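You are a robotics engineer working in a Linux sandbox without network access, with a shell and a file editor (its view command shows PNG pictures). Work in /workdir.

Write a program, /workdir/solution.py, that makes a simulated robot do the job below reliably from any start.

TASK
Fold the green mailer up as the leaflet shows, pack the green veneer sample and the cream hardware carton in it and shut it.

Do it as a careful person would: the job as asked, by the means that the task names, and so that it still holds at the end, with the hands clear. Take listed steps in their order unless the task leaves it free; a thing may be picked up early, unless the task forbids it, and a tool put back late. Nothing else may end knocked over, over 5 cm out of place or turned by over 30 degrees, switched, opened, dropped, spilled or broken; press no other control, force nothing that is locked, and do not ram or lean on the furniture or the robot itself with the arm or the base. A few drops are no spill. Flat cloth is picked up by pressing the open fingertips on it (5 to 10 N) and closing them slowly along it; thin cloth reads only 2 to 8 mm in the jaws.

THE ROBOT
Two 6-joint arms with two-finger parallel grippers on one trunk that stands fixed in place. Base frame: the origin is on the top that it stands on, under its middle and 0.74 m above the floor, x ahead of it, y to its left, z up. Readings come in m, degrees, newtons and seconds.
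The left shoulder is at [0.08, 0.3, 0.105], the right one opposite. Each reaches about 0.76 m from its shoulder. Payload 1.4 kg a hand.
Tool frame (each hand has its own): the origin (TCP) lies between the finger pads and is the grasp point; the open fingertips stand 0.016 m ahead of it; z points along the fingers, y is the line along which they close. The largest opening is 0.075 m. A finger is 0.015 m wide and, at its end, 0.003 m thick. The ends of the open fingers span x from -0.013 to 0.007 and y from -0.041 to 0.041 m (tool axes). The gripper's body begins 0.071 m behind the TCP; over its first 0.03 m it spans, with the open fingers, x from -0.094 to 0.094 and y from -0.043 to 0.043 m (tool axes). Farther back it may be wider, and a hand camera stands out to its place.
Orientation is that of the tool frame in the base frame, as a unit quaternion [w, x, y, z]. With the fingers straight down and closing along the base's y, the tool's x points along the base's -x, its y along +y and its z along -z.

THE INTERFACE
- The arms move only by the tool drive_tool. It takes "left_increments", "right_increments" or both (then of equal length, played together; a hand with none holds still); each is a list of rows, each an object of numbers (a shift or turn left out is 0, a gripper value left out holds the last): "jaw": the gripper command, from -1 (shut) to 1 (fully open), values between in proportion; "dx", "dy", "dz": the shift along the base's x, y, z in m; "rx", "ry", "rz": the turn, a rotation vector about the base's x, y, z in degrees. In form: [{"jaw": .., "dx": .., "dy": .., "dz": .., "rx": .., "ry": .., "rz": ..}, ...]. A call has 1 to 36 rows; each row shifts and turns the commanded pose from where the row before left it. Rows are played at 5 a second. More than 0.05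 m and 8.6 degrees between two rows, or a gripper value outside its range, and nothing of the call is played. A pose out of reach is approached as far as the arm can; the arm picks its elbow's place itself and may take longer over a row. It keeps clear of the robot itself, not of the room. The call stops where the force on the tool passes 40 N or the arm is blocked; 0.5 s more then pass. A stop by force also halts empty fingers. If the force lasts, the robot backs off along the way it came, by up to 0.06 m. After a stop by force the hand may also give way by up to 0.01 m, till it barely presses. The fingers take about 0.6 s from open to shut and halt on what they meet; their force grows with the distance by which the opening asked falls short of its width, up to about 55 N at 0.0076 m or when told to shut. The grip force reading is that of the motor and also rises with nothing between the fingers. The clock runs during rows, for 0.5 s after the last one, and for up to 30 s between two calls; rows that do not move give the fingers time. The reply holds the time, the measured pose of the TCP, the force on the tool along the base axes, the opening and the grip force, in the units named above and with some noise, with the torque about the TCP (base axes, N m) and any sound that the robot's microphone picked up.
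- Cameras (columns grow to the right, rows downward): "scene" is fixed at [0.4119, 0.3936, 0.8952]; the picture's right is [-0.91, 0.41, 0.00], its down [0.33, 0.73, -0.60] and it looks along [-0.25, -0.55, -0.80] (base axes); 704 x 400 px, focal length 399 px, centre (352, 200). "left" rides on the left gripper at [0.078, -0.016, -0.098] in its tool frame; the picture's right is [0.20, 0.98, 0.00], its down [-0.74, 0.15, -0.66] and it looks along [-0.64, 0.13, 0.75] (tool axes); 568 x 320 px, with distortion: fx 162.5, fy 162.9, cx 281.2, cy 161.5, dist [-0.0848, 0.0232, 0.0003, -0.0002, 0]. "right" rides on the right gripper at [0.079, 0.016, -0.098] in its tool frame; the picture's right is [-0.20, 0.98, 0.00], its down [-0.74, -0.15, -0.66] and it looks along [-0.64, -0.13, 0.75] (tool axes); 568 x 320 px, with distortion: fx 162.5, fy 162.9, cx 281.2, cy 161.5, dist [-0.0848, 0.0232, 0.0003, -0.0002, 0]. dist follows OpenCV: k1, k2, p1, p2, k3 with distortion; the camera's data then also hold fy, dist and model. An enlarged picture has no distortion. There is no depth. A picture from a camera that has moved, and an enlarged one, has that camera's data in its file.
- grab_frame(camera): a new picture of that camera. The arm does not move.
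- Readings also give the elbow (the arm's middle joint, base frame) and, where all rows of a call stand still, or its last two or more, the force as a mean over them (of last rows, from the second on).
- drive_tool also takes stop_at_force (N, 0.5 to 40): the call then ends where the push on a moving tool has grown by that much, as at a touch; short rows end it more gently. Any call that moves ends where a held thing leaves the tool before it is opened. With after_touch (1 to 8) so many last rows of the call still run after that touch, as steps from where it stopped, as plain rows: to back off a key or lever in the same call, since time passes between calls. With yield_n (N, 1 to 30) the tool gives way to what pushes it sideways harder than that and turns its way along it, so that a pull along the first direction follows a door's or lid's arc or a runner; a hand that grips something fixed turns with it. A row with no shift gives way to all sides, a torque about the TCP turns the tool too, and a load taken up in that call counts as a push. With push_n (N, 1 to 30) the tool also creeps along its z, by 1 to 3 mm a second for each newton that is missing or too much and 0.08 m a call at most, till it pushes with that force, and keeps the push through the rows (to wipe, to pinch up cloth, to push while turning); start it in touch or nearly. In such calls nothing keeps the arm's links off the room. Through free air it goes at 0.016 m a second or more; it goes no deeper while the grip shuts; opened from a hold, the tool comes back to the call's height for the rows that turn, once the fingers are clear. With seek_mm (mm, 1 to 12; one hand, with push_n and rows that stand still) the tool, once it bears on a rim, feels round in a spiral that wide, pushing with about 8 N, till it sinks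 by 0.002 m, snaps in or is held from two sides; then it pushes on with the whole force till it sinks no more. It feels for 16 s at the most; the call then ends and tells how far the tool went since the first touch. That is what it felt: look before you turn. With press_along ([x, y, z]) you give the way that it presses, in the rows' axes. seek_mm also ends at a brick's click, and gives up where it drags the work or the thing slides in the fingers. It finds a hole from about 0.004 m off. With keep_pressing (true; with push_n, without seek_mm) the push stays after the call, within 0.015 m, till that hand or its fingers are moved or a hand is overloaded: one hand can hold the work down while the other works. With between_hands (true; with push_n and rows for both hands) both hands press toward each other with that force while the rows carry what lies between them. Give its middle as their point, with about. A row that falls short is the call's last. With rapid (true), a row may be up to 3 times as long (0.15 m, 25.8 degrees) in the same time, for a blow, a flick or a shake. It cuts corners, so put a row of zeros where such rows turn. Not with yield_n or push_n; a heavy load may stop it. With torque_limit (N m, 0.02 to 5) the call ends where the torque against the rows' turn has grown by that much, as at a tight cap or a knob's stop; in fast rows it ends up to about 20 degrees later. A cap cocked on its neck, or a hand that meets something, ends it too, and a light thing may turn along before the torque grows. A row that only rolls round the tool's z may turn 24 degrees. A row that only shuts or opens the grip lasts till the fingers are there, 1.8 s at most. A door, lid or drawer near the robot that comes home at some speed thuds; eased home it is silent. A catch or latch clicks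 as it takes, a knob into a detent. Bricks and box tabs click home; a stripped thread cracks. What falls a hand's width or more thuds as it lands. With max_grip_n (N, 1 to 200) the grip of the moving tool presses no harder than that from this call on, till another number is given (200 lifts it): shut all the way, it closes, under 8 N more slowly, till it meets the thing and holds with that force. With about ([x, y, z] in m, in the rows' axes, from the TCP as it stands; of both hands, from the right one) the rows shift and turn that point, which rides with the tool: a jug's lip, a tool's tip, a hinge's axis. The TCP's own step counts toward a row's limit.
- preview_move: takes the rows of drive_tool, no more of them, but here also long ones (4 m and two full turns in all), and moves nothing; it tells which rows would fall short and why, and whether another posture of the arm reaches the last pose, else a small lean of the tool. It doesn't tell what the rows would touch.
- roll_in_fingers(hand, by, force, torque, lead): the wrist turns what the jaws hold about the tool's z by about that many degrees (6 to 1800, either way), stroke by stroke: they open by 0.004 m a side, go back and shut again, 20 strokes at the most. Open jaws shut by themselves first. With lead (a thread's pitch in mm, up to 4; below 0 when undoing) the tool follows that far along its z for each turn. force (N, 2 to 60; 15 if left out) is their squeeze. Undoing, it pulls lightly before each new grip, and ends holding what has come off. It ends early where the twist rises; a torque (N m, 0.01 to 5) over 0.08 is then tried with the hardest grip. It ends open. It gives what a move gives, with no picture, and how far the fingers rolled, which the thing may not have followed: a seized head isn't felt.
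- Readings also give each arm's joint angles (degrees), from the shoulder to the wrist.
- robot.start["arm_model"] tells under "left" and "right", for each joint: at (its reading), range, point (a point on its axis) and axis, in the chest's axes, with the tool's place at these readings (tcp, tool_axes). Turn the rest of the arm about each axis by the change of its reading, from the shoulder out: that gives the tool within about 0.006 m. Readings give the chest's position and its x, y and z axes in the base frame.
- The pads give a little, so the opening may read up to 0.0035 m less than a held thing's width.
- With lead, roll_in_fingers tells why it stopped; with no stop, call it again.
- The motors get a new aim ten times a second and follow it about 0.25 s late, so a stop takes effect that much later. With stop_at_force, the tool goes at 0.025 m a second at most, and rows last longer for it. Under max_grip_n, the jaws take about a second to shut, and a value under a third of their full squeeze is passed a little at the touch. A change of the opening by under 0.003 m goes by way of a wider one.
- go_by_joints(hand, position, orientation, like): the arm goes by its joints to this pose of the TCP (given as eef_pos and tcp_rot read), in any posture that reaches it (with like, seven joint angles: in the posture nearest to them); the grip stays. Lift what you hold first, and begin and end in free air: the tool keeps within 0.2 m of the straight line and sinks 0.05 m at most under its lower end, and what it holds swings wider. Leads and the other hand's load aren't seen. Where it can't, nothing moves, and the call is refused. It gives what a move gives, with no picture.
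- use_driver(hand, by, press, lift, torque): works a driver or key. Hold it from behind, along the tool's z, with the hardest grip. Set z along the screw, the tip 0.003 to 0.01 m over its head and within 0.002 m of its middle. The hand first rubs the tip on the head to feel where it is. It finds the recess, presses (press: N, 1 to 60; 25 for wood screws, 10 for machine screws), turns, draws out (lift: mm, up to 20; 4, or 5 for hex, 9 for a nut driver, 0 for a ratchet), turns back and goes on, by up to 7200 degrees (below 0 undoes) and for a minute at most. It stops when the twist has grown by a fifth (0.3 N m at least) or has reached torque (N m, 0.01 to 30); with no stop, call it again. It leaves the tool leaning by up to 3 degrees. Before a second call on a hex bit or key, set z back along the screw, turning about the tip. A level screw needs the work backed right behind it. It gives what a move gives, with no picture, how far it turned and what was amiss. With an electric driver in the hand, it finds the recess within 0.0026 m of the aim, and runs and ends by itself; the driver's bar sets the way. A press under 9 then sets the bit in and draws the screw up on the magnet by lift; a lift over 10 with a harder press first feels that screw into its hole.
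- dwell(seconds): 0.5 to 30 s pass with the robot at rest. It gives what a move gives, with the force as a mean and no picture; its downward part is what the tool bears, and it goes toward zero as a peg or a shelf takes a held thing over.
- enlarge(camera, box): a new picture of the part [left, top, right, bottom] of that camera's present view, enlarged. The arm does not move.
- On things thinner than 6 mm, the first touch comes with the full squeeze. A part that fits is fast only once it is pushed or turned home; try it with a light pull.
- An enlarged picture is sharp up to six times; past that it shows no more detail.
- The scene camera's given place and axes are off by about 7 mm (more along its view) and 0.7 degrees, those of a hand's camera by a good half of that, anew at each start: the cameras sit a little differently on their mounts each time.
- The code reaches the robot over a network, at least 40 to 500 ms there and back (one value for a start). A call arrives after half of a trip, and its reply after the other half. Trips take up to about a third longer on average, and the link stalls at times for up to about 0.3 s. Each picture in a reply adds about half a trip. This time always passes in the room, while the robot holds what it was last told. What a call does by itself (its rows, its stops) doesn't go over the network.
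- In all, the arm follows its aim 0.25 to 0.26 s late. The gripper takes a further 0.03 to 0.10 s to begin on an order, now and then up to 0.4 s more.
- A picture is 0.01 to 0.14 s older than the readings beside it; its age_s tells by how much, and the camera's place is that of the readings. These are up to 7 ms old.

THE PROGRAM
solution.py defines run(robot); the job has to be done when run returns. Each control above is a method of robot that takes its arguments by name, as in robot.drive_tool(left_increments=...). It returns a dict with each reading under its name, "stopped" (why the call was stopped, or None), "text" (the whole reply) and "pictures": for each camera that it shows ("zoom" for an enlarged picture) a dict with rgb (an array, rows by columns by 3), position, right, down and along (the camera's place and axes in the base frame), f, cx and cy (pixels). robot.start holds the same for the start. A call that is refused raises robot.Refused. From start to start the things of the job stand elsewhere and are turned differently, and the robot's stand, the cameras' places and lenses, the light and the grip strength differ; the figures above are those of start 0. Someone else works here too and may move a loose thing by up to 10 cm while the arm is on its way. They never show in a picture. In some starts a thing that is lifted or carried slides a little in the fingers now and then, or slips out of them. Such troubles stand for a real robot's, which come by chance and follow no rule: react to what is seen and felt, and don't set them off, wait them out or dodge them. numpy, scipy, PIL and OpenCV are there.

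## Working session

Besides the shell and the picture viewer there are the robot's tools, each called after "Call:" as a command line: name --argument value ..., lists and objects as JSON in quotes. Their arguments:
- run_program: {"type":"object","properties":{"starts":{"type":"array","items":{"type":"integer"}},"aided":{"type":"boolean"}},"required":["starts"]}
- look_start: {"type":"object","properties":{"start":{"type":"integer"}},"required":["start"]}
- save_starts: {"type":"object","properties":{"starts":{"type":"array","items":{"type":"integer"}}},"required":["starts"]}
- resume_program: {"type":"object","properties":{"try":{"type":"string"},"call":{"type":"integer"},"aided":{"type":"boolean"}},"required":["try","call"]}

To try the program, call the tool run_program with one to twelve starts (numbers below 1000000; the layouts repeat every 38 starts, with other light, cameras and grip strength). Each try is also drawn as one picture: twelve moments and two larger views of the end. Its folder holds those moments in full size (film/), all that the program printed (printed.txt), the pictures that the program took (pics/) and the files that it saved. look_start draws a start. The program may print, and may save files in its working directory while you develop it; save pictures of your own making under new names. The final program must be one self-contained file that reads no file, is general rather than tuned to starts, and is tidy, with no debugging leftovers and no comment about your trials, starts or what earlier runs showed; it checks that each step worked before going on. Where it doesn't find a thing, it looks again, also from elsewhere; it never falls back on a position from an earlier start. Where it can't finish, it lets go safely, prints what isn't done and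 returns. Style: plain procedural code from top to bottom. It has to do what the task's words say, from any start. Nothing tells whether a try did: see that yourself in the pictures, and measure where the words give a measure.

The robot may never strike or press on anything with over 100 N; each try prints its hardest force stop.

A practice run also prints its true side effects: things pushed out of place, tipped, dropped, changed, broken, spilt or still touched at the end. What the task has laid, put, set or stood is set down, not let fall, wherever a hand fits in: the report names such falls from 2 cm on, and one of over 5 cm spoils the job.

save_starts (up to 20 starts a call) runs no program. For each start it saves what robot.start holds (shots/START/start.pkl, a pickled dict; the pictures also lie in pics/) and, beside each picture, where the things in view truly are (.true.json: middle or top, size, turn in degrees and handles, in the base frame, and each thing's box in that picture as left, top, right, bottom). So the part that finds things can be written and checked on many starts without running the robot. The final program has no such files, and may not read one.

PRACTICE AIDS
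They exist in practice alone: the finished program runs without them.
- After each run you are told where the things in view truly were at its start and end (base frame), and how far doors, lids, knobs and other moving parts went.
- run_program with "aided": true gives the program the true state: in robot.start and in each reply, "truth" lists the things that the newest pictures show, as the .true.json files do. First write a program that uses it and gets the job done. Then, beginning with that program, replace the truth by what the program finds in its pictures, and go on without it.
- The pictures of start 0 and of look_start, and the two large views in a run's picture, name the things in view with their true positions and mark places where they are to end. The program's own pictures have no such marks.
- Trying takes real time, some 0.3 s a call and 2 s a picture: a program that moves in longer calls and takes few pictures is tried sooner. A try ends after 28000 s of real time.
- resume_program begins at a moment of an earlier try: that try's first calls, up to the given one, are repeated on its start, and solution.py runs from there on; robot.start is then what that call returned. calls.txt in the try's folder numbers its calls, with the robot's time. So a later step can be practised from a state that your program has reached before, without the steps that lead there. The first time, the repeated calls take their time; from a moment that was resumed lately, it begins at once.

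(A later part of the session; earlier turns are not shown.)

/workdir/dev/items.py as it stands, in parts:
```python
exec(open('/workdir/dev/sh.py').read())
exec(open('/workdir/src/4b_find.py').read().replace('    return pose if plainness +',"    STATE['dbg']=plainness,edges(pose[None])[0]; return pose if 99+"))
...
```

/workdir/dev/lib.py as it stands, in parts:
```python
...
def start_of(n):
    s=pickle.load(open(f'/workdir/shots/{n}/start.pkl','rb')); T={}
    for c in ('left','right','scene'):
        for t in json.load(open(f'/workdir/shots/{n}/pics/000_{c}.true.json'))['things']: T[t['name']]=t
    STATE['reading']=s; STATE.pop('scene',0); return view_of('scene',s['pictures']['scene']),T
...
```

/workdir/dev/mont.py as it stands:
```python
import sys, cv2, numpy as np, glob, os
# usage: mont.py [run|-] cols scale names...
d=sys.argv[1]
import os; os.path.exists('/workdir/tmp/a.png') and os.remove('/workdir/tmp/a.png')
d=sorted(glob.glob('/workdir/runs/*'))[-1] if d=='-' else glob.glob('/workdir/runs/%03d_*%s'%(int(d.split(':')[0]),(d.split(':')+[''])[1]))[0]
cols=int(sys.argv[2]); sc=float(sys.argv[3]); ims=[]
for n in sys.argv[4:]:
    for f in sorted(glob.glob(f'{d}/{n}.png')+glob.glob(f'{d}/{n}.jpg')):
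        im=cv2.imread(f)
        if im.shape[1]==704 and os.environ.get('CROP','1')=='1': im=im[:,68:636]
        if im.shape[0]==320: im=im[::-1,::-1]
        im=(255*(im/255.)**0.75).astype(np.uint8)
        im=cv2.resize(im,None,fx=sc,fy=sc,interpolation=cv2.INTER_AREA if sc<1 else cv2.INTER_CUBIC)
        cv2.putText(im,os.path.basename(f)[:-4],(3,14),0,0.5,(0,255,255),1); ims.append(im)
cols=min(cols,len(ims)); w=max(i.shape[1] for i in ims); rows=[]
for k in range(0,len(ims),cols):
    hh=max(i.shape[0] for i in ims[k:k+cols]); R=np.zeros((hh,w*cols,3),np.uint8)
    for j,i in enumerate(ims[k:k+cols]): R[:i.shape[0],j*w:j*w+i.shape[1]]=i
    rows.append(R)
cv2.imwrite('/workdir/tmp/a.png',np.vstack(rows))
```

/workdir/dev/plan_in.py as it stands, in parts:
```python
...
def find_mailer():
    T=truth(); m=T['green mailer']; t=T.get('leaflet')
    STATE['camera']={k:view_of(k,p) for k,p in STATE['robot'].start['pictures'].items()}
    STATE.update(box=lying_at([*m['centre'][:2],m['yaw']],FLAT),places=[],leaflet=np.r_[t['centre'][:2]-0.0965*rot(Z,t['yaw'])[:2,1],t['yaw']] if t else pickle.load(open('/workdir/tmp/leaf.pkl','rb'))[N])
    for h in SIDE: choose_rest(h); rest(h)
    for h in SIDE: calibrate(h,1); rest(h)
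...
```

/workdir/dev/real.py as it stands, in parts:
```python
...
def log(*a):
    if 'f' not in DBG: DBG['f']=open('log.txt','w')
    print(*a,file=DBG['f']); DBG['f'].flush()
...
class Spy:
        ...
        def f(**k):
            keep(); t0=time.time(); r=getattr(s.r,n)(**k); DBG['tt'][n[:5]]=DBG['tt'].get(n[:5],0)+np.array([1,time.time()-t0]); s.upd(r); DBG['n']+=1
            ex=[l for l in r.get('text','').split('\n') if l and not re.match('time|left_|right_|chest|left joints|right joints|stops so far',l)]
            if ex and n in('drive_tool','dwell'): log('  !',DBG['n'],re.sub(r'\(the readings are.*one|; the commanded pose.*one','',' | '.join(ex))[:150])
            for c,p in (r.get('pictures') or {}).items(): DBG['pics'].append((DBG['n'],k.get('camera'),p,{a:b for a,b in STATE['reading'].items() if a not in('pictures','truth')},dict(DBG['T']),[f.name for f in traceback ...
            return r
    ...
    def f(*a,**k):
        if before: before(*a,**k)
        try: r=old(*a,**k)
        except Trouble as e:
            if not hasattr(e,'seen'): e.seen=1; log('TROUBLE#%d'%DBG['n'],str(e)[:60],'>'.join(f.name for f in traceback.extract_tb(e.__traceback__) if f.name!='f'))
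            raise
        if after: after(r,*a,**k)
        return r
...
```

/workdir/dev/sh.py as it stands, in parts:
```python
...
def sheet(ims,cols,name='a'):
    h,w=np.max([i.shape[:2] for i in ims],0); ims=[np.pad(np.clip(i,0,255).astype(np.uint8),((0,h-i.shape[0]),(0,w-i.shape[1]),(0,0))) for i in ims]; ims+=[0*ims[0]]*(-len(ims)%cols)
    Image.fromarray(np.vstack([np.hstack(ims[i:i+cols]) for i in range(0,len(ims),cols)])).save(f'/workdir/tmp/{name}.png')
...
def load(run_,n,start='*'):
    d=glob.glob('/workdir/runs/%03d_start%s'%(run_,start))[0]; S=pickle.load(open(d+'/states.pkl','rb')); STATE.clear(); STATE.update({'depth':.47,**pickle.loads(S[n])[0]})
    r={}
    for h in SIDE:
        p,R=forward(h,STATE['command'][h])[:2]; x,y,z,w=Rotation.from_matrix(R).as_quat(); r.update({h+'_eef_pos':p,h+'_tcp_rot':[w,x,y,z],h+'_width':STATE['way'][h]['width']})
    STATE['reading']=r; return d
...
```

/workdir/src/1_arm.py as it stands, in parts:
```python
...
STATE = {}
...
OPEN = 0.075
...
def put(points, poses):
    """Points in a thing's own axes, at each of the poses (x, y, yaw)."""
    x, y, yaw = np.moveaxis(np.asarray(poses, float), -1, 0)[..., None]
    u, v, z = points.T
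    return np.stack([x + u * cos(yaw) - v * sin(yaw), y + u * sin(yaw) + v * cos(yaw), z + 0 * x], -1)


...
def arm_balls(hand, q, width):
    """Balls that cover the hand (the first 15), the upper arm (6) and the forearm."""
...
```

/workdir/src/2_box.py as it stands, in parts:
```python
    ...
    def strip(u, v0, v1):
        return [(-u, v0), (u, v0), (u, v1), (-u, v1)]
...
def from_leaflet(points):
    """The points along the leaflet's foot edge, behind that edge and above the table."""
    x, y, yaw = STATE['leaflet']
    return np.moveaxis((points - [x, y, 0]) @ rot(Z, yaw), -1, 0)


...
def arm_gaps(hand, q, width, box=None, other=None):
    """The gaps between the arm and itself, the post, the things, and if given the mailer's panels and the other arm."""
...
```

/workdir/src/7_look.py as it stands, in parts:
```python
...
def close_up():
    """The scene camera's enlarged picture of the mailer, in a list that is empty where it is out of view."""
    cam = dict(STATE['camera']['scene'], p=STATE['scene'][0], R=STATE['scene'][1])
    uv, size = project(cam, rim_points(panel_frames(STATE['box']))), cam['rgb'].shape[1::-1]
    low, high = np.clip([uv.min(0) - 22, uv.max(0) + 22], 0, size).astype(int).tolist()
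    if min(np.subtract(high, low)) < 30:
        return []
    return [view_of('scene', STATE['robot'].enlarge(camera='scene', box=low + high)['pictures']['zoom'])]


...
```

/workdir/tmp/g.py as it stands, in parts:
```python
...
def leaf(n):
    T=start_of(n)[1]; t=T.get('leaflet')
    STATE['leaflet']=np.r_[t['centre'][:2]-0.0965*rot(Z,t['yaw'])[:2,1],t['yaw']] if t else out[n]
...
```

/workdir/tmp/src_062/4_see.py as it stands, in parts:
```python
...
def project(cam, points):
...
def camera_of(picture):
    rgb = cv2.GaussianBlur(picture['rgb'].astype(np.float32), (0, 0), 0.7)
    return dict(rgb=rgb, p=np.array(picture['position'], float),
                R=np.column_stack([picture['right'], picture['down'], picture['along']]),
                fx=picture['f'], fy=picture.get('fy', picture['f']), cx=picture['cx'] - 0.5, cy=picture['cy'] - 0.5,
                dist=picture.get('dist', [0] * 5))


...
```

Call:
run_program --starts '[0,2,4,8,23,31]' --aided true

```text
start 0: the program ran to its end; ended at 326 s after 135 calls; force stops 0; side effects: none; picture: runs/064_start0/film.png
truly, at the start (base frame, m): green mailer middle [0.224, -0.156, 0.002], turned 63.0 degrees; green veneer sample middle [0.037, -0.489, 0.008], turned 52.0 degrees; green mailer inside top [0.22, -0.154, 0.003], turned 63.0 degrees; cream hardware carton middle [0.269, 0.15, 0.009], turned -154.0 degrees; green mailer front wall middle [0.301, -0.195, 0.002], turned to 0.0 degrees (shut 90.0, open 0.0); green mailer left front ear middle [0.246, -0.301, 0.002], turned to -0.0 degrees (shut 90.0, open 0.0); green mailer right front ear middle [0.354, -0.087, 0.002], turned to -0.0 degrees (shut 90.0, open 0.0); green mailer left outer wall middle [0.166,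 -0.271, 0.002], turned to -0.0 degrees (shut 90.0, open 0.0); green mailer left wall top middle [0.15, -0.301, 0.002], turned to 0.0 degrees (shut 90.0, open 0.0); green mailer left inner wall middle [0.136, -0.331, 0.002], turned to 0.0 degrees (shut 90.0, open 0.0); green mailer right outer wall middle [0.281, -0.04, 0.002], turned to -0.0 degrees (shut 90.0, open 0.0); green mailer right inner wall middle [0.312, 0.02, 0.002], turned to 0.0 degrees (shut 90.0, open 0.0); green mailer right wall top middle [0.297, -0.01, 0.002], turned to 0.0 degrees (shut 90.0, open 0.0); green mailer back wall middle [0.146, -0.117, 0.002], turned to -0.0 degrees (shut 90.0, open 0.0); green mailer left back ear middle [0.093, -0.225, 0.002], turned to 0.0 degrees (shut 90.0, open 0.0); green mailer right back ear middle [0.201, -0.01, 0.002], turned to 0.0 degrees (shut 90.0, open 0.0)
truly, at the end (base frame, m): green mailer middle [0.27, -0.096, 0.002], turned -73.0 degrees; green veneer sample middle [0.037, -0.489, 0.008], turned 52.0 degrees; green mailer inside top [0.274, -0.095, 0.004], turned -73.0 degrees; green mailer right front ear middle [0.238, -0.232, 0.027], turned to -0.1 degrees (shut 90.0, open 0.0); green mailer right inner wall middle [0.329, -0.283, 0.002], turned to 0.0 degrees (shut 90.0, open 0.0); green mailer right wall top middle [0.319, -0.251, 0.002], turned to -0.0 degrees (shut 90.0, open 0.0); green mailer right outer wall middle [0.309, -0.219, 0.002], turned to 0.3 degrees (shut 90.0, open 0.0); green mailer front wall middle [0.202, -0.118, 0.028], turned to 59.6 degrees (shut 90.0, open 0.0); green mailer right back ear middle [0.388, -0.185, 0.001], turned to 0.3 degrees (shut 90.0, open 0.0); green mailer left inner wall middle [0.212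, 0.091, 0.004], turned to 0.1 degrees (shut 90.0, open 0.0); green mailer left wall top middle [0.222, 0.059, 0.003], turned to 0.0 degrees (shut 90.0, open 0.0); green mailer left back ear middle [0.316, 0.044, 0.003], turned to 0.2 degrees (shut 90.0, open 0.0); green mailer left outer wall middle [0.232, 0.027, 0.003], turned to 0.3 degrees (shut 90.0, open 0.0); green mailer right lid wing middle [0.468, -0.149, -0.001], turned to 0.4 degrees (shut 90.0, open 0.0)
truly, parts that move: green mailer front wall turns from 90 (shut) to 0 (open) degrees: 0 at the start, 0 to 85.5 on the way, 59.6 at the end; green mailer left front ear turns from 90 (shut) to 0 (open) degrees: -0 at the start, -0.1 to -0 on the way, -0.1 at the end; green mailer right front ear turns from 90 (shut) to 0 (open) degrees: -0 at the start, -0.1 to -0 on the way, -0.1 at the end; green mailer left outer wall turns from 90 (shut) to 0 (open) degrees: -0 at the start, -0 to 0.5 on the way, 0.3 at the end; green mailer left wall top turns from 90 (shut) to 0 (open) degrees: 0 at the start, -0.1 to 0 on the way, 0 at the end; green mailer left inner wall turns from 90 (shut) to 0 (open) degrees: 0 at the start, -0.1 to 0.1 on the way, 0.1 at the end; green mailer right outer wall turns from 90 (shut) to 0 (open) degrees: -0 at the start, -0 to 0.9 on the way, 0.3 at the end; green mailer right inner wall turns from 90 (shut) to 0 (open) degrees: 0 at the start, -0.1 to 0 on the way, 0 at the end
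Raise back wall (back): the right arm cannot reach a pose.
Stopped because the mailer does not look as expected: the mailer is not folded up or packed or shut.

start 2: the program ran to its end; ended at 774 s after 317 calls; force stops 1, the hardest at 40 N; side effects: none; picture: runs/064_start2/film.png
truly, at the start (base frame, m): green mailer middle [0.264, 0.195, 0.002], turned 115.0 degrees; green veneer sample middle [0.274, -0.167, 0.008], turned -130.0 degrees; green mailer inside top [0.261, 0.193, 0.003], turned 115.0 degrees; cream hardware carton middle [0.192, 0.609, 0.009], turned -129.0 degrees; green mailer front wall middle [0.343, 0.231, 0.002], turned to 0.0 degrees (shut 90.0, open 0.0); green mailer right front ear middle [0.291, 0.34, 0.002], turned to -0.0 degrees (shut 90.0, open 0.0); green mailer left front ear middle [0.393, 0.122, 0.002], turned to -0.0 degrees (shut 90.0, open 0.0); green mailer right outer wall middle [0.21, 0.312, 0.002], turned to -0.0 degrees (shut 90.0, open 0.0); green mailer right wall top middle [0.196, 0.342, 0.002], turned to 0.0 degrees (shut 90.0, open 0.0); green mailer right inner wall middle [0.181, 0.372, 0.002], turned to 0.0 degrees (shut 90.0, open 0.0); green mailer left outer wall middle [0.319, 0.078, 0.002], turned to -0.0 degrees (shut 90.0, open 0.0); green mailer back wall middle [0.185, 0.158, 0.002], turned to -0.0 degrees (shut 90.0, open 0.0); green mailer left wall top middle [0.333, 0.047, 0.002], turned to 0.0 degrees (shut 90.0, open 0.0); green mailer right back ear middle [0.136, 0.267, 0.002], turned to 0.0 degrees (shut 90.0, open 0.0); green mailer left inner wall middle [0.347, 0.017, 0.002], turned to 0.0 degrees (shut 90.0, open 0.0); green mailer left back ear middle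 [0.237, 0.05, 0.002], turned to 0.0 degrees (shut 90.0, open 0.0)
truly, at the end (base frame, m): green mailer middle [0.286, 0.086, 0.002], turned -75.0 degrees; green veneer sample middle [-0.026, 0.449, 0.008], turned -44.0 degrees; green mailer inside top [0.29, 0.087, 0.003], turned -75.0 degrees; cream hardware carton middle [0.192, 0.609, 0.009], turned -129.0 degrees; green mailer left inner wall middle [0.24, 0.257, 0.059], turned to 1.3 degrees (shut 90.0, open 0.0); green mailer left wall top middle [0.247, 0.232, 0.038], turned to 4.7 degrees (shut 90.0, open 0.0); green mailer left outer wall middle [0.254, 0.205, 0.019], turned to 33.8 degrees (shut 90.0, open 0.0); green mailer left back ear middle [0.323, 0.209, 0.035], turned to 54.1 degrees (shut 90.0, open 0.0); green mailer left front ear middle [0.193, 0.176, 0.035], turned to 48.7 degrees (shut 90.0, open 0.0); green mailer left lid wing middle [0.403, 0.23, 0.071], turned to 0.1 degrees (shut 90.0, open 0.0); green mailer lid middle [0.431, 0.124, 0.07], turned to -1.2 degrees (shut 90.0, open 0.0); green mailer back wall middle [0.364, 0.107, 0.02], turned to 36.9 degrees (shut 90.0, open 0.0); green mailer front wall middle [0.209, 0.065, 0.022], turned to 41.5 degrees (shut 90.0, open 0.0); green mailer tuck flap middle [0.495, 0.142, 0.118], turned to -1.0 degrees (shut 90.0, open 0.0); green mailer right inner wall middle [0.324, -0.059, 0.059], turned to 57.3 degrees (shut 90.0, open 0.0); green mailer right wall top middle [0.326, -0.066, 0.028], turned to 27.5 degrees (shut 90.0, open 0.0)
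truly, parts that move: green mailer front wall turns from 90 (shut) to 0 (open) degrees: 0 at the start, 0 to 90.3 on the way, 41.5 at the end; green mailer right front ear turns from 90 (shut) to 0 (open) degrees: -0 at the start, -0.1 to 148.6 on the way, 63 at the end; green mailer left front ear turns from 90 (shut) to 0 (open) degrees: -0 at the start, -0.1 to 80.1 on the way, 48.7 at the end; green mailer right outer wall turns from 90 (shut) to 0 (open) degrees: -0 at the start, -0 to 119.3 on the way, 22.8 at the end; green mailer right wall top turns from 90 (shut) to 0 (open) degrees: 0 at the start, -0.1 to 57.3 on the way, 27.5 at the end; green mailer right inner wall turns from 90 (shut) to 0 (open) degrees: 0 at the start, -0.1 to 120.8 on the way, 57.3 at the end; green mailer left outer wall turns from 90 (shut) to 0 (open) degrees: -0 at the start, -0 to 46 on the way, 33.8 at the end; green mailer back wall turns from 90 (shut) to 0 (open) degrees: -0 at the start, -0.2 to 59.6 on the way, 36.9 at the end
Roll first wall (outer+): the side wall has not rolled over.
Roll first wall (outer+): a move was cut short.
Roll first wall (outer+): the front wall is not in the jaws.
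Roll first wall (outer+): the front wall is not in the jaws.
Stopped because the outer+ panel is not folded: the mailer is not folded up or packed or shut.

start 4: the program ran to its end; ended at 279 s after 100 calls; force stops 0; side effects: none; picture: runs/064_start4/film.png
truly, at the start (base frame, m): green mailer middle [0.228, -0.221, 0.002], turned 127.0 degrees; green veneer sample middle [0.059, -0.673, 0.008], turned 70.0 degrees; green mailer inside top [0.225, -0.224, 0.003], turned 127.0 degrees; cream hardware carton middle [0.199, 0.119, 0.009], turned 112.0 degrees; green mailer left front ear middle [0.369, -0.265, 0.002], turned to -0.0 degrees (shut 90.0, open 0.0); green mailer left wall top middle [0.327, -0.351, 0.002], turned to 0.0 degrees (shut 90.0, open 0.0); green mailer left outer wall middle [0.306, -0.324, 0.002], turned to -0.0 degrees (shut 90.0, open 0.0); green mailer left inner wall middle [0.347, -0.377, 0.002], turned to 0.0 degrees (shut 90.0, open 0.0); green mailer front wall middle [0.297, -0.169, 0.002], turned to 0.0 degrees (shut 90.0, open 0.0); green mailer left back ear middle [0.232, -0.369, 0.002], turned to 0.0 degrees (shut 90.0, open 0.0); green mailer back wall middle [0.158, -0.274, 0.002], turned to -0.0 degrees (shut 90.0, open 0.0); green mailer left lid wing middle [0.157, -0.414, 0.002], turned to 0.0 degrees (shut 90.0, open 0.0); green mailer right front ear middle [0.223, -0.074, 0.002], turned to -0.0 degrees (shut 90.0, open 0.0); green mailer right outer wall middle [0.149, -0.119, 0.002], turned to -0.0 degrees (shut 90.0, open 0.0); green mailer lid middle [0.091, -0.326, 0.002], turned to -0.0 degrees (shut 90.0, open 0.0); green mailer right back ear middle [0.087, -0.178, 0.002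], turned to 0.0 degrees (shut 90.0, open 0.0)
truly, at the end (base frame, m): green mailer middle [0.324, -0.208, 0.002], turned -157.0 degrees; green veneer sample middle [0.059, -0.673, 0.008], turned 70.0 degrees; green mailer inside top [0.326, -0.212, 0.003], turned -157.0 degrees; cream hardware carton middle [-0.088, -0.51, 0.009], turned 135.0 degrees; green mailer right lid wing middle [0.291, -0.41, 0.002], turned to 0.4 degrees (shut 90.0, open 0.0); green mailer right back ear middle [0.248, -0.334, 0.002], turned to 0.2 degrees (shut 90.0, open 0.0); green mailer right inner wall middle [0.144, -0.285, 0.002], turned to -0.1 degrees (shut 90.0, open 0.0); green mailer right wall top middle [0.175, -0.272, 0.002], turned to -0.1 degrees (shut 90.0, open 0.0); green mailer right outer wall middle [0.206, -0.259, 0.002], turned to 0.2 degrees (shut 90.0, open 0.0); green mailer lid middle [0.392, -0.367, 0.002], turned to -0.0 degrees (shut 90.0, open 0.0); green mailer back wall middle [0.359, -0.289, 0.002], turned to 0.0 degrees (shut 90.0, open 0.0); green mailer right front ear middle [0.187, -0.191, 0.027], turned to -0.2 degrees (shut 90.0, open 0.0); green mailer tuck flap middle [0.424, -0.442, 0.002], turned to 0.0 degrees (shut 90.0, open 0.0); green mailer front wall middle [0.297, -0.143, 0.028], turned to 62.3 degrees (shut 90.0, open 0.0); green mailer left lid wing middle [0.493, -0.325, 0.002], turned to 0.3 degrees (shut 90.0, open 0.0); green mailer left back ear middle [0.468, -0.24, 0.002], turned to 0.4 degrees (shut 90.0, open 0.0)
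truly, parts that move: green mailer left front ear turns from 90 (shut) to 0 (open) degrees: -0 at the start, -0.2 to -0 on the way, -0.2 at the end; green mailer left wall top turns from 90 (shut) to 0 (open) degrees: 0 at the start, -0.1 to 0 on the way, -0 at the end; green mailer left outer wall turns from 90 (shut) to 0 (open) degrees: -0 at the start, -0 to 0.4 on the way, 0.1 at the end; green mailer left inner wall turns from 90 (shut) to 0 (open) degrees: 0 at the start, 0 to 0 on the way, -0 at the end; green mailer front wall turns from 90 (shut) to 0 (open) degrees: 0 at the start, 0 to 76.4 on the way, 62.3 at the end; green mailer left back ear turns from 90 (shut) to 0 (open) degrees: 0 at the start, 0 to 0.4 on the way, 0.4 at the end; green mailer back wall turns from 90 (shut) to 0 (open) degrees: -0 at the start, -0.3 to 0.5 on the way, 0 at the end; green mailer left lid wing turns from 90 (shut) to 0 (open) degrees: 0 at the start, 0 to 0.3 on the way, 0.3 at the end
Stopped because the right arm finds no free way: the mailer is not folded up or packed or shut.

start 8: the program ran to its end; ended at 658 s after 271 calls; force stops 2, the hardest at 40 N; side effects: none; picture: runs/064_start8/film.png
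truly, at the start (base frame, m): green mailer middle [0.231, -0.314, 0.002], turned 92.0 degrees; green veneer sample middle [0.041, -0.616, 0.008], turned -70.0 degrees; green mailer inside top [0.227, -0.314, 0.003], turned 92.0 degrees; cream hardware carton middle [0.122, 0.172, 0.009], turned -130.0 degrees; green mailer front wall middle [0.318, -0.311, 0.002], turned to 0.0 degrees (shut 90.0, open 0.0); green mailer right front ear middle [0.313, -0.192, 0.002], turned to -0.0 degrees (shut 90.0, open 0.0); green mailer left front ear middle [0.32, -0.431, 0.002], turned to -0.0 degrees (shut 90.0, open 0.0); green mailer right outer wall middle [0.228, -0.185, 0.002], turned to -0.0 degrees (shut 90.0, open 0.0); green mailer left outer wall middle [0.235, -0.443, 0.002], turned to -0.0 degrees (shut 90.0, open 0.0); green mailer right wall top middle [0.227, -0.151, 0.002], turned to 0.0 degrees (shut 90.0, open 0.0); green mailer left wall top middle [0.236, -0.477, 0.002], turned to 0.0 degrees (shut 90.0, open 0.0); green mailer right inner wall middle [0.226, -0.118, 0.002], turned to 0.0 degrees (shut 90.0, open 0.0); green mailer back wall middle [0.144, -0.316, 0.002], turned to -0.0 degrees (shut 90.0, open 0.0); green mailer left inner wall middle [0.237, -0.51, 0.002], turned to 0.0 degrees (shut 90.0, open 0.0); green mailer right back ear middle [0.142, -0.197, 0.002], turned to 0.0 degrees (shut 90.0, open 0.0); green mailer left back ear middle [0.149, -0.436, 0.002], turned to 0.0 degrees (shut 90.0, open 0.0)
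truly, at the end (base frame, m): green mailer middle [0.483, -0.16, -0.653], turned -87.0 degrees; green veneer sample middle [0.041, -0.616, 0.008], turned -70.0 degrees; green mailer inside top [0.478, -0.16, -0.654], turned -87.0 degrees; cream hardware carton middle [0.122, 0.172, 0.009], turned -130.0 degrees
truly, parts that move: green mailer front wall turns from 90 (shut) to 0 (open) degrees: 0 at the start, 0 to 90.6 on the way, 60.6 at the end; green mailer right front ear turns from 90 (shut) to 0 (open) degrees: -0 at the start, -0 to 83.4 on the way, 60.2 at the end; green mailer left front ear turns from 90 (shut) to 0 (open) degrees: -0 at the start, -0.2 to 90.2 on the way, 63 at the end; green mailer right outer wall turns from 90 (shut) to 0 (open) degrees: -0 at the start, -0 to 47.9 on the way, 38.1 at the end; green mailer left outer wall turns from 90 (shut) to 0 (open) degrees: -0 at the start, -0 to 90.5 on the way, 47.4 at the end; green mailer right wall top turns from 90 (shut) to 0 (open) degrees: 0 at the start, -0.3 to 10.3 on the way, 1 at the end; green mailer left wall top turns from 90 (shut) to 0 (open) degrees: 0 at the start, 0 to 7.9 on the way, 1.4 at the end; green mailer right inner wall turns from 90 (shut) to 0 (open) degrees: 0 at the start, -0.3 to 9.4 on the way, 1.1 at the end
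Put aside (hardware carton): a move was cut short.
Put aside (hardware carton): a move was cut short.
Put aside (hardware carton): a move was cut short.
Put aside (hardware carton): the hardware carton is not to be found.
Roll first wall (outer-): the mailer does not look as expected.
Stopped because the mailer does not look as expected: the mailer is not folded up or packed or shut.

start 23: the program ran to its end; ended at 646 s after 237 calls; force stops 0; side effects: sample box on the floor; picture: runs/064_start23/film.png
truly, at the start (base frame, m): green mailer middle [0.237, -0.145, 0.002], turned 79.0 degrees; green veneer sample middle [0.039, -0.449, 0.008], turned 41.0 degrees; green mailer inside top [0.233, -0.144, 0.003], turned 79.0 degrees; cream hardware carton middle [0.056, 0.147, 0.009], turned -107.0 degrees; green mailer left front ear middle [0.297, -0.279, 0.002], turned to -0.0 degrees (shut 90.0, open 0.0); green mailer front wall middle [0.322, -0.162, 0.002], turned to 0.0 degrees (shut 90.0, open 0.0); green mailer left outer wall middle [0.211, -0.271, 0.002], turned to -0.0 degrees (shut 90.0, open 0.0); green mailer left wall top middle [0.205, -0.305, 0.002], turned to 0.0 degrees (shut 90.0, open 0.0); green mailer left inner wall middle [0.198, -0.337, 0.002], turned to 0.0 degrees (shut 90.0, open 0.0); green mailer right front ear middle [0.344, -0.044, 0.002], turned to -0.0 degrees (shut 90.0, open 0.0); green mailer left back ear middle [0.129, -0.246, 0.002], turned to 0.0 degrees (shut 90.0, open 0.0); green mailer right inner wall middle [0.276, 0.047, 0.002], turned to 0.0 degrees (shut 90.0, open 0.0); green mailer back wall middle [0.151, -0.128, 0.002], turned to -0.0 degrees (shut 90.0, open 0.0); green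 mailer right wall top middle [0.269, 0.015, 0.002], turned to 0.0 degrees (shut 90.0, open 0.0); green mailer right outer wall middle [0.262, -0.018, 0.002], turned to -0.0 degrees (shut 90.0, open 0.0); green mailer left lid wing middle [0.046, -0.218, 0.002], turned to 0.0 degrees (shut 90.0, open 0.0)
truly, at the end (base frame, m): green mailer middle [0.318, -0.097, -0.738], turned -47.0 degrees; green veneer sample middle [-0.007, -0.512, 0.008], turned 45.0 degrees; cream hardware carton middle [-0.153, -0.509, 0.009], turned -45.0 degrees
truly, parts that move: green mailer left front ear turns from 90 (shut) to 0 (open) degrees: -0 at the start, -0.2 to 61.6 on the way, 61.2 at the end; green mailer front wall turns from 90 (shut) to 0 (open) degrees: 0 at the start, 0 to 90 on the way, 50.7 at the end; green mailer left outer wall turns from 90 (shut) to 0 (open) degrees: -0 at the start, -0.1 to 0.5 on the way, 0.1 at the end; green mailer left wall top turns from 90 (shut) to 0 (open) degrees: 0 at the start, -0.1 to 0 on the way, -0.1 at the end; green mailer left inner wall turns from 90 (shut) to 0 (open) degrees: 0 at the start, -0.1 to 0 on the way, -0.1 at the end; green mailer right front ear turns from 90 (shut) to 0 (open) degrees: -0 at the start, -0.1 to 59.3 on the way, 57.7 at the end; green mailer left back ear turns from 90 (shut) to 0 (open) degrees: 0 at the start, 0 to 55.8 on the way, 55.4 at the end; green mailer right inner wall turns from 90 (shut) to 0 (open) degrees: 0 at the start, -0.2 to 9 on the way, 1.2 at the end
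Raise flap (outer-): the mailer does not look as expected.
Stopped because the mailer does not look as expected: the mailer is not folded up or packed or shut.

start 31: the program ran to its end; ended at 742 s after 325 calls; force stops 1, the hardest at 40 N; side effects: none; picture: runs/064_start31/film.png
truly, at the start (base frame, m): green mailer middle [0.237, 0.281, 0.002], turned 88.0 degrees; green veneer sample middle [0.093, -0.118, 0.008], turned 162.0 degrees; green mailer inside top [0.233, 0.282, 0.003], turned 88.0 degrees; cream hardware carton middle [0.059, 0.525, 0.009], turned 177.0 degrees; green mailer front wall middle [0.324, 0.279, 0.002], turned to 0.0 degrees (shut 90.0, open 0.0); green mailer right front ear middle [0.326, 0.399, 0.002], turned to -0.0 degrees (shut 90.0, open 0.0); green mailer left front ear middle [0.319, 0.159, 0.002], turned to -0.0 degrees (shut 90.0, open 0.0); green mailer right outer wall middle [0.241, 0.41, 0.002], turned to -0.0 degrees (shut 90.0, open 0.0); green mailer right wall top middle [0.242, 0.444, 0.002], turned to 0.0 degrees (shut 90.0, open 0.0); green mailer left outer wall middle [0.233, 0.153, 0.002], turned to -0.0 degrees (shut 90.0, open 0.0); green mailer right inner wall middle [0.243, 0.478, 0.002], turned to 0.0 degrees (shut 90.0, open 0.0); green mailer left wall top middle [0.233, 0.119, 0.002], turned to 0.0 degrees (shut 90.0, open 0.0); green mailer back wall middle [0.15, 0.284, 0.002], turned to -0.0 degrees (shut 90.0, open 0.0); green mailer right back ear middle [0.155, 0.404, 0.002], turned to 0.0 degrees (shut 90.0, open 0.0); green mailer left inner wall middle [0.232, 0.085, 0.002], turned to 0.0 degrees (shut 90.0, open 0.0); green mailer left back ear middle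 [0.148, 0.164, 0.002], turned to 0.0 degrees (shut 90.0, open 0.0)
truly, at the end (base frame, m): green mailer middle [0.254, 0.076, 0.034], turned -92.0 degrees; green veneer sample middle [-0.058, 0.547, 0.008], turned -91.0 degrees; green mailer inside top [0.258, 0.076, 0.033], turned -92.0 degrees; green mailer left inner wall middle [0.283, 0.263, 0.065], turned to 0.7 degrees (shut 90.0, open 0.0); green mailer left wall top middle [0.275, 0.233, 0.054], turned to 0.5 degrees (shut 90.0, open 0.0); green mailer left front ear middle [0.231, 0.19, 0.095], turned to 44.1 degrees (shut 90.0, open 0.0); green mailer left outer wall middle [0.266, 0.202, 0.044], turned to 22.6 degrees (shut 90.0, open 0.0); green mailer left back ear middle [0.334, 0.182, 0.022], turned to 54.4 degrees (shut 90.0, open 0.0); green mailer front wall middle [0.209, 0.078, 0.097], turned to 57.8 degrees (shut 90.0, open 0.0); green mailer left lid wing middle [0.421, 0.179, 0.001], turned to 0.4 degrees (shut 90.0, open 0.0); green mailer right wall top middle [0.275, -0.066, 0.073], turned to 11.0 degrees (shut 90.0, open 0.0); green mailer right inner wall middle [0.291, -0.05, 0.095], turned to 69.8 degrees (shut 90.0, open 0.0); green mailer right front ear middle [0.228, -0.027, 0.094], turned to 69.0 degrees (shut 90.0, open 0.0); green mailer right outer wall middle [0.262, -0.043, 0.052], turned to 47.5 degrees (shut 90.0, open 0.0); green mailer back wall middle [0.331, 0.073, 0.002], turned to 35.1 degrees (shut 90.0, open 0.0); small linen lampshade middle [0.07, -0.815, 0.045], turned 90.0 degrees
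truly, parts that move: green mailer front wall turns from 90 (shut) to 0 (open) degrees: 0 at the start, 0 to 89.7 on the way, 57.8 at the end; green mailer right front ear turns from 90 (shut) to 0 (open) degrees: -0 at the start, -0.2 to 124.9 on the way, 69 at the end; green mailer left front ear turns from 90 (shut) to 0 (open) degrees: -0 at the start, -0.1 to 81.9 on the way, 44.1 at the end; green mailer right outer wall turns from 90 (shut) to 0 (open) degrees: -0 at the start, -0 to 93.6 on the way, 47.5 at the end; green mailer right wall top turns from 90 (shut) to 0 (open) degrees: 0 at the start, -3.2 to 41.7 on the way, 11 at the end; green mailer left outer wall turns from 90 (shut) to 0 (open) degrees: -0 at the start, -0 to 47.2 on the way, 22.6 at the end; green mailer right inner wall turns from 90 (shut) to 0 (open) degrees: 0 at the start, -0.1 to 122 on the way, 69.8 at the end; green mailer left wall top turns from 90 (shut) to 0 (open) degrees: 0 at the start, -0.3 to 11.2 on the way, 0.5 at the end
Put aside (hardware carton): the hardware carton is not in the jaws.
Raise front wall (front): a move was cut short.
Roll first wall (outer+): the side wall has not rolled over.
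Roll first wall (outer+): the side wall has not rolled over.
Stopped because the mailer does not look as expected: the mailer is not folded up or packed or shut.
```

```bash
cd /workdir && cat > lt <<'E'
#!/usr/bin/env python3
"""./lt RUN START [from-to ...]: compact log; without ranges the steps and the lines round the first trouble"""
import sys,glob,re
L=[re.sub(r'\.([] ])',r'\1',re.sub(' +',' ',l.strip()).replace('[ ','[').replace(' ]',']')) for l in open(glob.glob('/workdir/runs/%03d_start%s'%(int(sys.argv[1]),sys.argv[2]))[0]+'/log.txt')]
N=[];n=0
for l in L:
    m=re.search(r'(?:#|^\.|^! )(\d+)',l); n=int(m[1]) if m else n; N.append(n)
if sys.argv[3:]:
    for r in sys.argv[3:]: a,b=map(int,r.split('-')); print('; '.join(l for l,n in zip(L,N) if a<=n<=b))
else:
    o=[]
    for l in L:
        if l[0]=='>': w=l.split(); o.append(w[0][1:]+''.join(p[:2] for p in w[1].split('_'))+(w[2][0]+w[-1][-1] if w[2:] else ''))
        elif l.startswith('TROUBLE'): o.append(' '.join(l.split()[:-1])[6:50].upper())
        elif l[0]=='!' and 'held thing' not in l: o.append(l[:60])
        elif l[:2]=='l#' and float(l.split()[2])<.7: o.append(' '.join(l.split()[:3]))
        elif l[:3] in('END','dra','Tra'): o.append(l[:22])
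    print(sys.argv[2]+':',' '.join(o))
E
chmod +x lt; for s in 0 2 4 8 23 31; do ./lt 64 $s; done; python3 - <<'E'
import json,glob
for n in range(38):
    T={t['name']:t for f in glob.glob(f'/workdir/shots/{n}/pics/*.true.json') for t in json.load(open(f))['things']}
    o=[(k,t.get('centre'),t.get('size')) for k,t in T.items() if not any(w in k for w in('mailer','veneer','carton','leaflet'))]
    if o: print(n,o)
E
```

```text
0: #45rafrwa #57rafrwa #63rafrwa #109rabawa E#116 THE RIGHT ARM CANNOT REACH A POSE l#123 r 0.37 l#126 r 0.34 l#129 r 0.32 E#129 THE MAILER DOES NOT LOOK AS EXPECTED END#135 t326 real356 F
2: #46rafrwa #57rafrwa #63rafrwa #69rafrwa #114rabawa #129foeaf+ #138foeab+ #144foeaf- #161foeab- #172raflo- #186raflo+ #212rofiwao+ E#226 THE SIDE WALL HAS NOT ROLLED OVER l#234 l 0.67 l#237 l 0.67 #237rofiwao+ l#244 l 0.57 l#247 l 0.54 l#250 l 0.58 l#266 l 0.63 ! 283 stopped in row 16 (right hand): the force on the tool  E#285 A MOVE WAS CUT SHORT #293rofiwao+ E#296 THE FRONT WALL IS NOT IN THE JAWS #303rofiwao+ E#306 THE FRONT WALL IS NOT IN THE JAWS E#313 THE OUTER+ PANEL IS NOT FOLDED END#317 t774 real1050 
4: #46rafrwa drag3(6,-8) #51rafrwa drag3(4,-4) #56rafrwa #64rafrwa #70rafrwa #81rafrwa E#95 THE RIGHT ARM FINDS NO FREE WAY END#100 t279 real286 F
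8: ! 39 right hand out of reach, approached as far as the arm c E#41 A MOVE WAS CUT SHORT ! 48 the left forearm leant on something, up to 9 N | stoppe E#50 A MOVE WAS CUT SHORT ! 56 right hand out of reach, approached as far as the arm c E#58 A MOVE WAS CUT SHORT ! 63 stopped in row 6 (left hand): the force on the tool pas E#67 THE HARDWARE CARTON IS NOT TO BE FOUND #70rafrwa drag3(6,14) #76rafrwa drag3(2,6) #81rafrwa drag3(2,2) #86rafrwa #92rafrwa #98rafrwa #104rafrwa #152rabawa #166foeaf- #175foeab- #181foeaf+ #198foeab+ #204raflo+ #218raflo- #234rofiwao- l#250 r 0.17 l#253 r 0.35 l#256 r 0.39 E#256 THE MAILER DOES NOT LOOK AS EXPECTED ! 262 heard: thud, thud l#264 r 0.00 l#267 r 0.02 l#270 r 0.00 E#270 THE MAILER DOES NOT LOOK AS EXPECTED END#271 t654 real809 F
23: drag17(8,0) #59rafrwa #68rafrwa #74rafrwa #82rafrwa #88rafrwa #134rabawa #148foeaf- #157foeab- #163foeaf+ #180foeab+ #186raflo+ #200raflo- ! 212 heard: thud, thud l#215 r 0.00 l#218 r 0.01 l#221 r 0.02 E#221 THE MAILER DOES NOT LOOK AS EXPECTED l#227 r 0.04 l#230 r 0.04 l#233 r 0.06 E#233 THE MAILER DOES NOT LOOK AS EXPECTED END#237 t645 real754 F
31: E#49 THE HARDWARE CARTON IS NOT IN THE JAWS #67rafrwa drag3(6,-10) #72rafrwa drag3(2,-4) #77rafrwa ! 79 stopped in row 12 (left hand): the force on the tool pa E#81 A MOVE WAS CUT SHORT #88rafrwa #94rafrwa #100rafrwa drag3(2,-2) #105rafrwa #111rafrwa #120rafrwa #167rabawa #182foeaf+ #191foeab+ #197foeaf- #214foeab- #220raflo- #234raflo+ #255rofiwao+ E#269 THE SIDE WALL HAS NOT ROLLED OVER #277rofiwao+ E#305 THE SIDE WALL HAS NOT ROLLED OVER l#313 l 0.23 l#316 l 0.22 l#319 l 0.18 E#319 THE MAILER DOES NOT LOOK AS EXPECTED END#325 t742 real908 F
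```

```bash
cd /workdir && ./lt 64 0 109-123; ./lt 64 2 114-129 212-230; ./lt 64 31 255-270; ./lt 64 8 234-250;  ./lt 64 23 200-212
```

```text
cal#109 r 18 off [2.1 -0.5 1.4]; >#109 raise_back_wall; plan l13(27,-12,-76) 1 100; .111 ta447 r[-1 -2 4]F[0 0 1]w2 F=67; .113 ra546 r[-1 -6 -3]F[0 0 0]w2 tilt20 F=33; .114 ra547 l[-1 -2 5]F[0 0 1]w2 tilt25 F=28 B=6 L=14 w-=27; .115 ra553 l[-1 3 -2]F[1 1 -1]w2 tilt3 F=72 L=6; .116 re437 r[0 -3 -1]F[1 1 -1]w40 tilt4 F=60; TROUBLE#116 the right arm cannot reach a pose move_hands>play; state tilt4; .120 le510 l[1 -3 -5]F[0 0 -2]w22 tilt16 B=1 L=1 w-=13; l#123 r 0.37 M27,-10,-74 e4,-5,-1 tilt16 ~F45 ~B31
cal#114 r 18 off [-0.4 -2.6 0.5]; >#114 raise_back_wall; plan r12(31,12,-102) -1 125; .117 ta447 l[1 2 1]F[0 0 1]w2 F=68; .119 ra546 l[-1 -7 -8]F[0 0 -1]w2 tilt20 F=34; .120 ra547 r[0 0 6]F[0 0 1]w2 tilt24 F=30 B=6 L=14 w+=27; .121 ra553 r[2 4 -3]F[0 0 0]w2 tilt2 F=72 L=8; .122 re437 l[1 0 -1]F[0 0 0]w40 tilt2 F=63; .123 ra558 l[3 -6 -2]F[0 -1 18]w0 B=11; .125 ra559 r[-1 0 -1]F[0 1 0]w30 B=45 L=1 w+=14; .126 ra560 l[2 0 0]F[0 -1 -1]w0; l#129 r 0.91 M31,12,-103 e1,0,0; >#129 fold_ear front ear+; plan r13(32,12,-102) -1 125
l#212 r 0.88 M33,6,-76 e1,1,0; >#212 roll_first_wall outer+; plan r9(33,7,-76) -1 125; .213 ro617 l[-2 -2 -1]F[-2 -3 11]w2 F=68 fe+=62; .215 ro618 r[-4 4 3]F[1 2 0]w72 o+=90 fe+=89 be+=90; .216 ro619 l[-2 -1 0]F[-1 0 11]w2 F=89 o-=21 fe-=79; .217 ro620 r[2 0 -5]F[2 0 4]w65 t+=38 i+=13 be+=93; .218 re437 l[1 2 -5]F[0 -1 -1]w40 o-=30; l#221 l 0.86 M33,7,-76 e1,1,0; .223 ro626 l[2 0 3]F[0 1 0]w2 i+=10 o-=32 be-=58; .224 ro629 l[-7 17 11]F[-2 7 11]w2 B=41 be-=85; .226 lo647 r[-12 12 57]F[3 -5 21]w0 o+=94 t+=57 i+=22 fe+=146 be+=107 fe-=75; TROUBLE#226 the side wall has not rolled over roll_first_wall>lock_wall; state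; .230 le510 l[0 -5 -8]F[1 1 0]w22 F=68 o+=91 t+=40 i+=30 fe+=96 be+=96 fe-=62 be-=54
l#255 r 0.83 M28,2,-83 e-1,1,0; >#255 roll_first_wall outer+; plan r9(29,2,-82) -1 125; .256 ro617 l[-2 -1 -2]F[-2 -2 9]w2 F=68 o-=36; .258 ro618 r[-2 2 4]F[1 0 0]w72 o+=89 fe+=89 be+=89; .259 ro619 l[-3 -1 -2]F[-1 -1 10]w2 F=88 o-=8; .260 ro620 r[3 -2 -6]F[1 -1 3]w65 t+=41 i+=13 be+=94; .261 re437 l[0 0 -2]F[1 -1 -1]w40 o-=12; l#264 l 0.87 M28,2,-83 e0,0,0 F=86 ~fe-82; .266 ro626 l[0 0 2]F[0 0 2]w2 be-=60; .267 ro629 l[-10 17 10]F[-4 7 11]w2 be-=86; .269 lo647 r[-18 1 42]F[6 -6 24]w29 F=82 o+=93 t+=6 i+=107 fe+=118 o-=18; TROUBLE#269 the side wall has not rolled over roll_first_wall>lock_wall; state
l#234 l 0.87 M31,-9,-103 e1,-1,0 ~fe-75; >#234 roll_first_wall outer-; plan l10(32,-9,-103) 1 135; .235 re437 r[1 0 -1]F[0 1 -1]w40; l#239 r 0.88 M31,-9,-102 e-1,0,0 ~fe-75; .241 ta447 r[-1 1 3]F[0 0 1]w2 tilt4 F=64 o-=44; .242 ro617 r[6 -6 -7]F[1 -1 9]w2 F=69 o+=39 o-=39; .244 ro618 l[4 -1 4]F[0 0 0]w72 o-=86 fe-=88 be-=86; .245 ro619 r[6 -7 -6]F[1 -1 8]w2 F=90 o+=28 fe+=83; .246 ro620 l[-17 2 -17]F[-6 1 3]w64 o-=90 t-=6 fe-=90 be-=91; .247 re437 r[-2 -1 -1]F[-1 -1 0]w40 tilt8 F=62 o+=36 fe+=60 o-=56 t-=1 fe-=70 be-=60; l#250 r 0.17 M30,-14,-95 e2,-2,-3 tilt8 ~F87 ~fe+82 ~o-90 ~t-35 ~i-15 ~fe-90 ~be-95
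l#200 r 0.93 M32,-7,-101 e2,1,0 ~fe-80; >#200 raise_flap outer-; plan l13(33,-6,-102) 1 125; .202 br464 l[2 2 3]F[0 -1 1]w2 F=66 o+=38; l#205 r 0.77 M33,-7,-103 e2,-1,0 ~fe-80; .207 br464 l[5 4 4]F[0 1 0]w2 tilt2; l#210 r 0.80 M33,-6,-103 e2,-1,0 tilt2 ~fe-80; .211 re437 l[1 1 -2]F[-1 0 -1]w40 tilt23 F=51; ! 212 heard: thud, thud
```

```bash
cd /workdir
./lt 64 4 86-95; ./lt 64 8 32-67; ./lt 64 31 77-88;  python3 dev/mont.py 64:8 2 1 t50 t67 2>&1 | tail -1; python3 - <<'E'
from PIL import Image
import glob
F=sorted(glob.glob('/workdir/runs/064_start8/film/*')); print([f[-11:] for f in F[:6]]); print(open('/workdir/runs/064_start8/calls.txt').read().split('\n')[47:63:15])
c=Image.new('RGB',(1280,400))
for i,k in enumerate((3,4)): c.paste(Image.open(F[k]),(640*i,0))
c.save('/workdir/tmp/a.png')
E
```

```text
l#87 r 0.96 M26,-29,125 e1,0,0; plan l13(30,-13,-84) 1 125; .90 ta447 l[0 1 3]F[-1 0 0]w2 F=67; .91 br464 l[-3 1 4]F[1 0 1]w2; l#94 r 0.88 M32,-21,-157 e1,1,-1; .95 re437 l[-1 0 -5]F[0 0 -1]w40 F=62; TROUBLE#95 the right arm finds no free way do_job>bring>take_hold>rest>travel; state
loc#32 v [5 -61 111] e [2 1 2]; loc#36 h [14 17 49] e [-1 -2 -0]; plan l13(30,-13,-84) 1 125; ! 39 right hand out of reach, approached as far as the arm can: row 4 (row 4: the arm would meet the robot's body; short by 0.005 m and 0.0 degrees); TROUBLE#41 a move was cut short move_hands>play; state; .45 le510 r[-1 0 -4]F[1 0 0]w75; loc#47 h [14 17 50] e [1 -0 0]; ! 48 the left forearm leant on something, up to 9 N | stopped in row 7 (left hand): the force on the tool passed its limit at 40 N; TROUBLE#50 a move was cut short put_aside>rest>travel>play; state; ! 56 right hand out of reach, approached as far as the arm can: row 4 (row 4: the arm would meet the robot's body; short by 0.007 m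 and 0.0 degrees); TROUBLE#58 a move was cut short move_hands>play; state; .62 le510 r[-1 -1 -5]F[-2 0 -1]w75; ! 63 stopped in row 6 (left hand): the force on the tool passed its limit at 40 N; TROUBLE#67 the hardware carton is not to be found locate; state
l#77 l 0.93 M29,20,88 e-1,0,-1; >#77 raise_front_wall; ! 79 stopped in row 12 (left hand): the force on the tool passed its limit at 40 N; TROUBLE#81 a move was cut short move_hands>play; state; .85 le510 l[1 2 -3]F[0 1 -1]w74; l#88 l 0.88 M28,20,88 e0,-1,-1; >#88 raise_front_wall
['m/00_0s.png', '/01_22s.png', '/02_51s.png', '/03_90s.png', '04_113s.png', '05_153s.png']
['48 109.6 s drive_tool', '63 127.6 s drive_tool']
```

View /workdir/tmp/a.png

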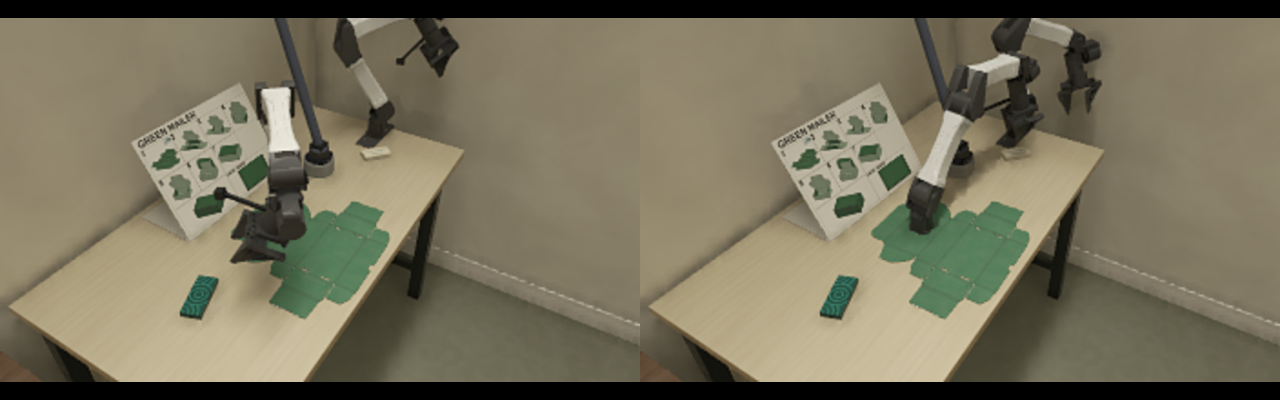

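```bash
cd /workdir && cat > tmp/a.py <<'E'
exec(open('dev/sh.py').read())
for n in (47,50,65):
    load(64,n,8); q=STATE['command']['left']; B=arm_balls('left',q,OPEN); a,b,z=from_leaflet(B[:,:3]); i=(a+B[:,3]).argmax(); j=(b+B[:,3]).argmax(); print(n,q.round(),'a',i,B[i],'%.2f'%(a+B[:,3]).max(),'b',j,'%.2f'%(b+B[:,3]).max(),(1000*arm_gaps('left',q,OPEN)).round())
print(STATE['leaflet'])
ims=[]; Lf=pickle.load(open('tmp/leaf.pkl','rb'))
for n in (8,33,22,31,2,3,25,14):
    s=pickle.load(open(f'shots/{n}/start.pkl','rb')); cam=camera_of(s['pictures']['scene']); im=s['pictures']['scene']['rgb'].copy(); L=Lf[n].copy(); L[2]=round(L[2]/45)*45
    for a in (-1,-.8,.8,1):
        P=put(np.linspace([a,.3,-.74],[a,-1,-.74],20),L); P=P[(P-cam['p'])@cam['R'][:,2]>.1]
        cv2.polylines(im,[project(cam,P).astype(np.int32)],False,(255,0,0) if abs(a)<.9 else (0,0,255),2)
    ims.append(cv2.resize(im,None,fx=.5,fy=.5,interpolation=cv2.INTER_AREA))
sheet(ims,4)
E
python3 tmp/a.py
```

```text
47 [-28. -14. 138.  73.  59.  60.] a 26 [0.269 0.413 0.194 0.048] 0.79 b 20 0.04 [ 30.  65. 134.  67.  41. 236.]
50 [-48. -15. 127.  61.  71.  39.] a 26 [0.24  0.507 0.269 0.048] 0.88 b 20 0.03 [ 98. 118. 171. 143.  41. 243.]
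65 [-44. -20. 105.  69.  89.  21.] a 3 [0.219 0.521 0.275 0.027] 0.87 b 20 0.04 [116. 204. 161. 165.  41. 228.]
[-0.092 -0.284 81.6  ]
```

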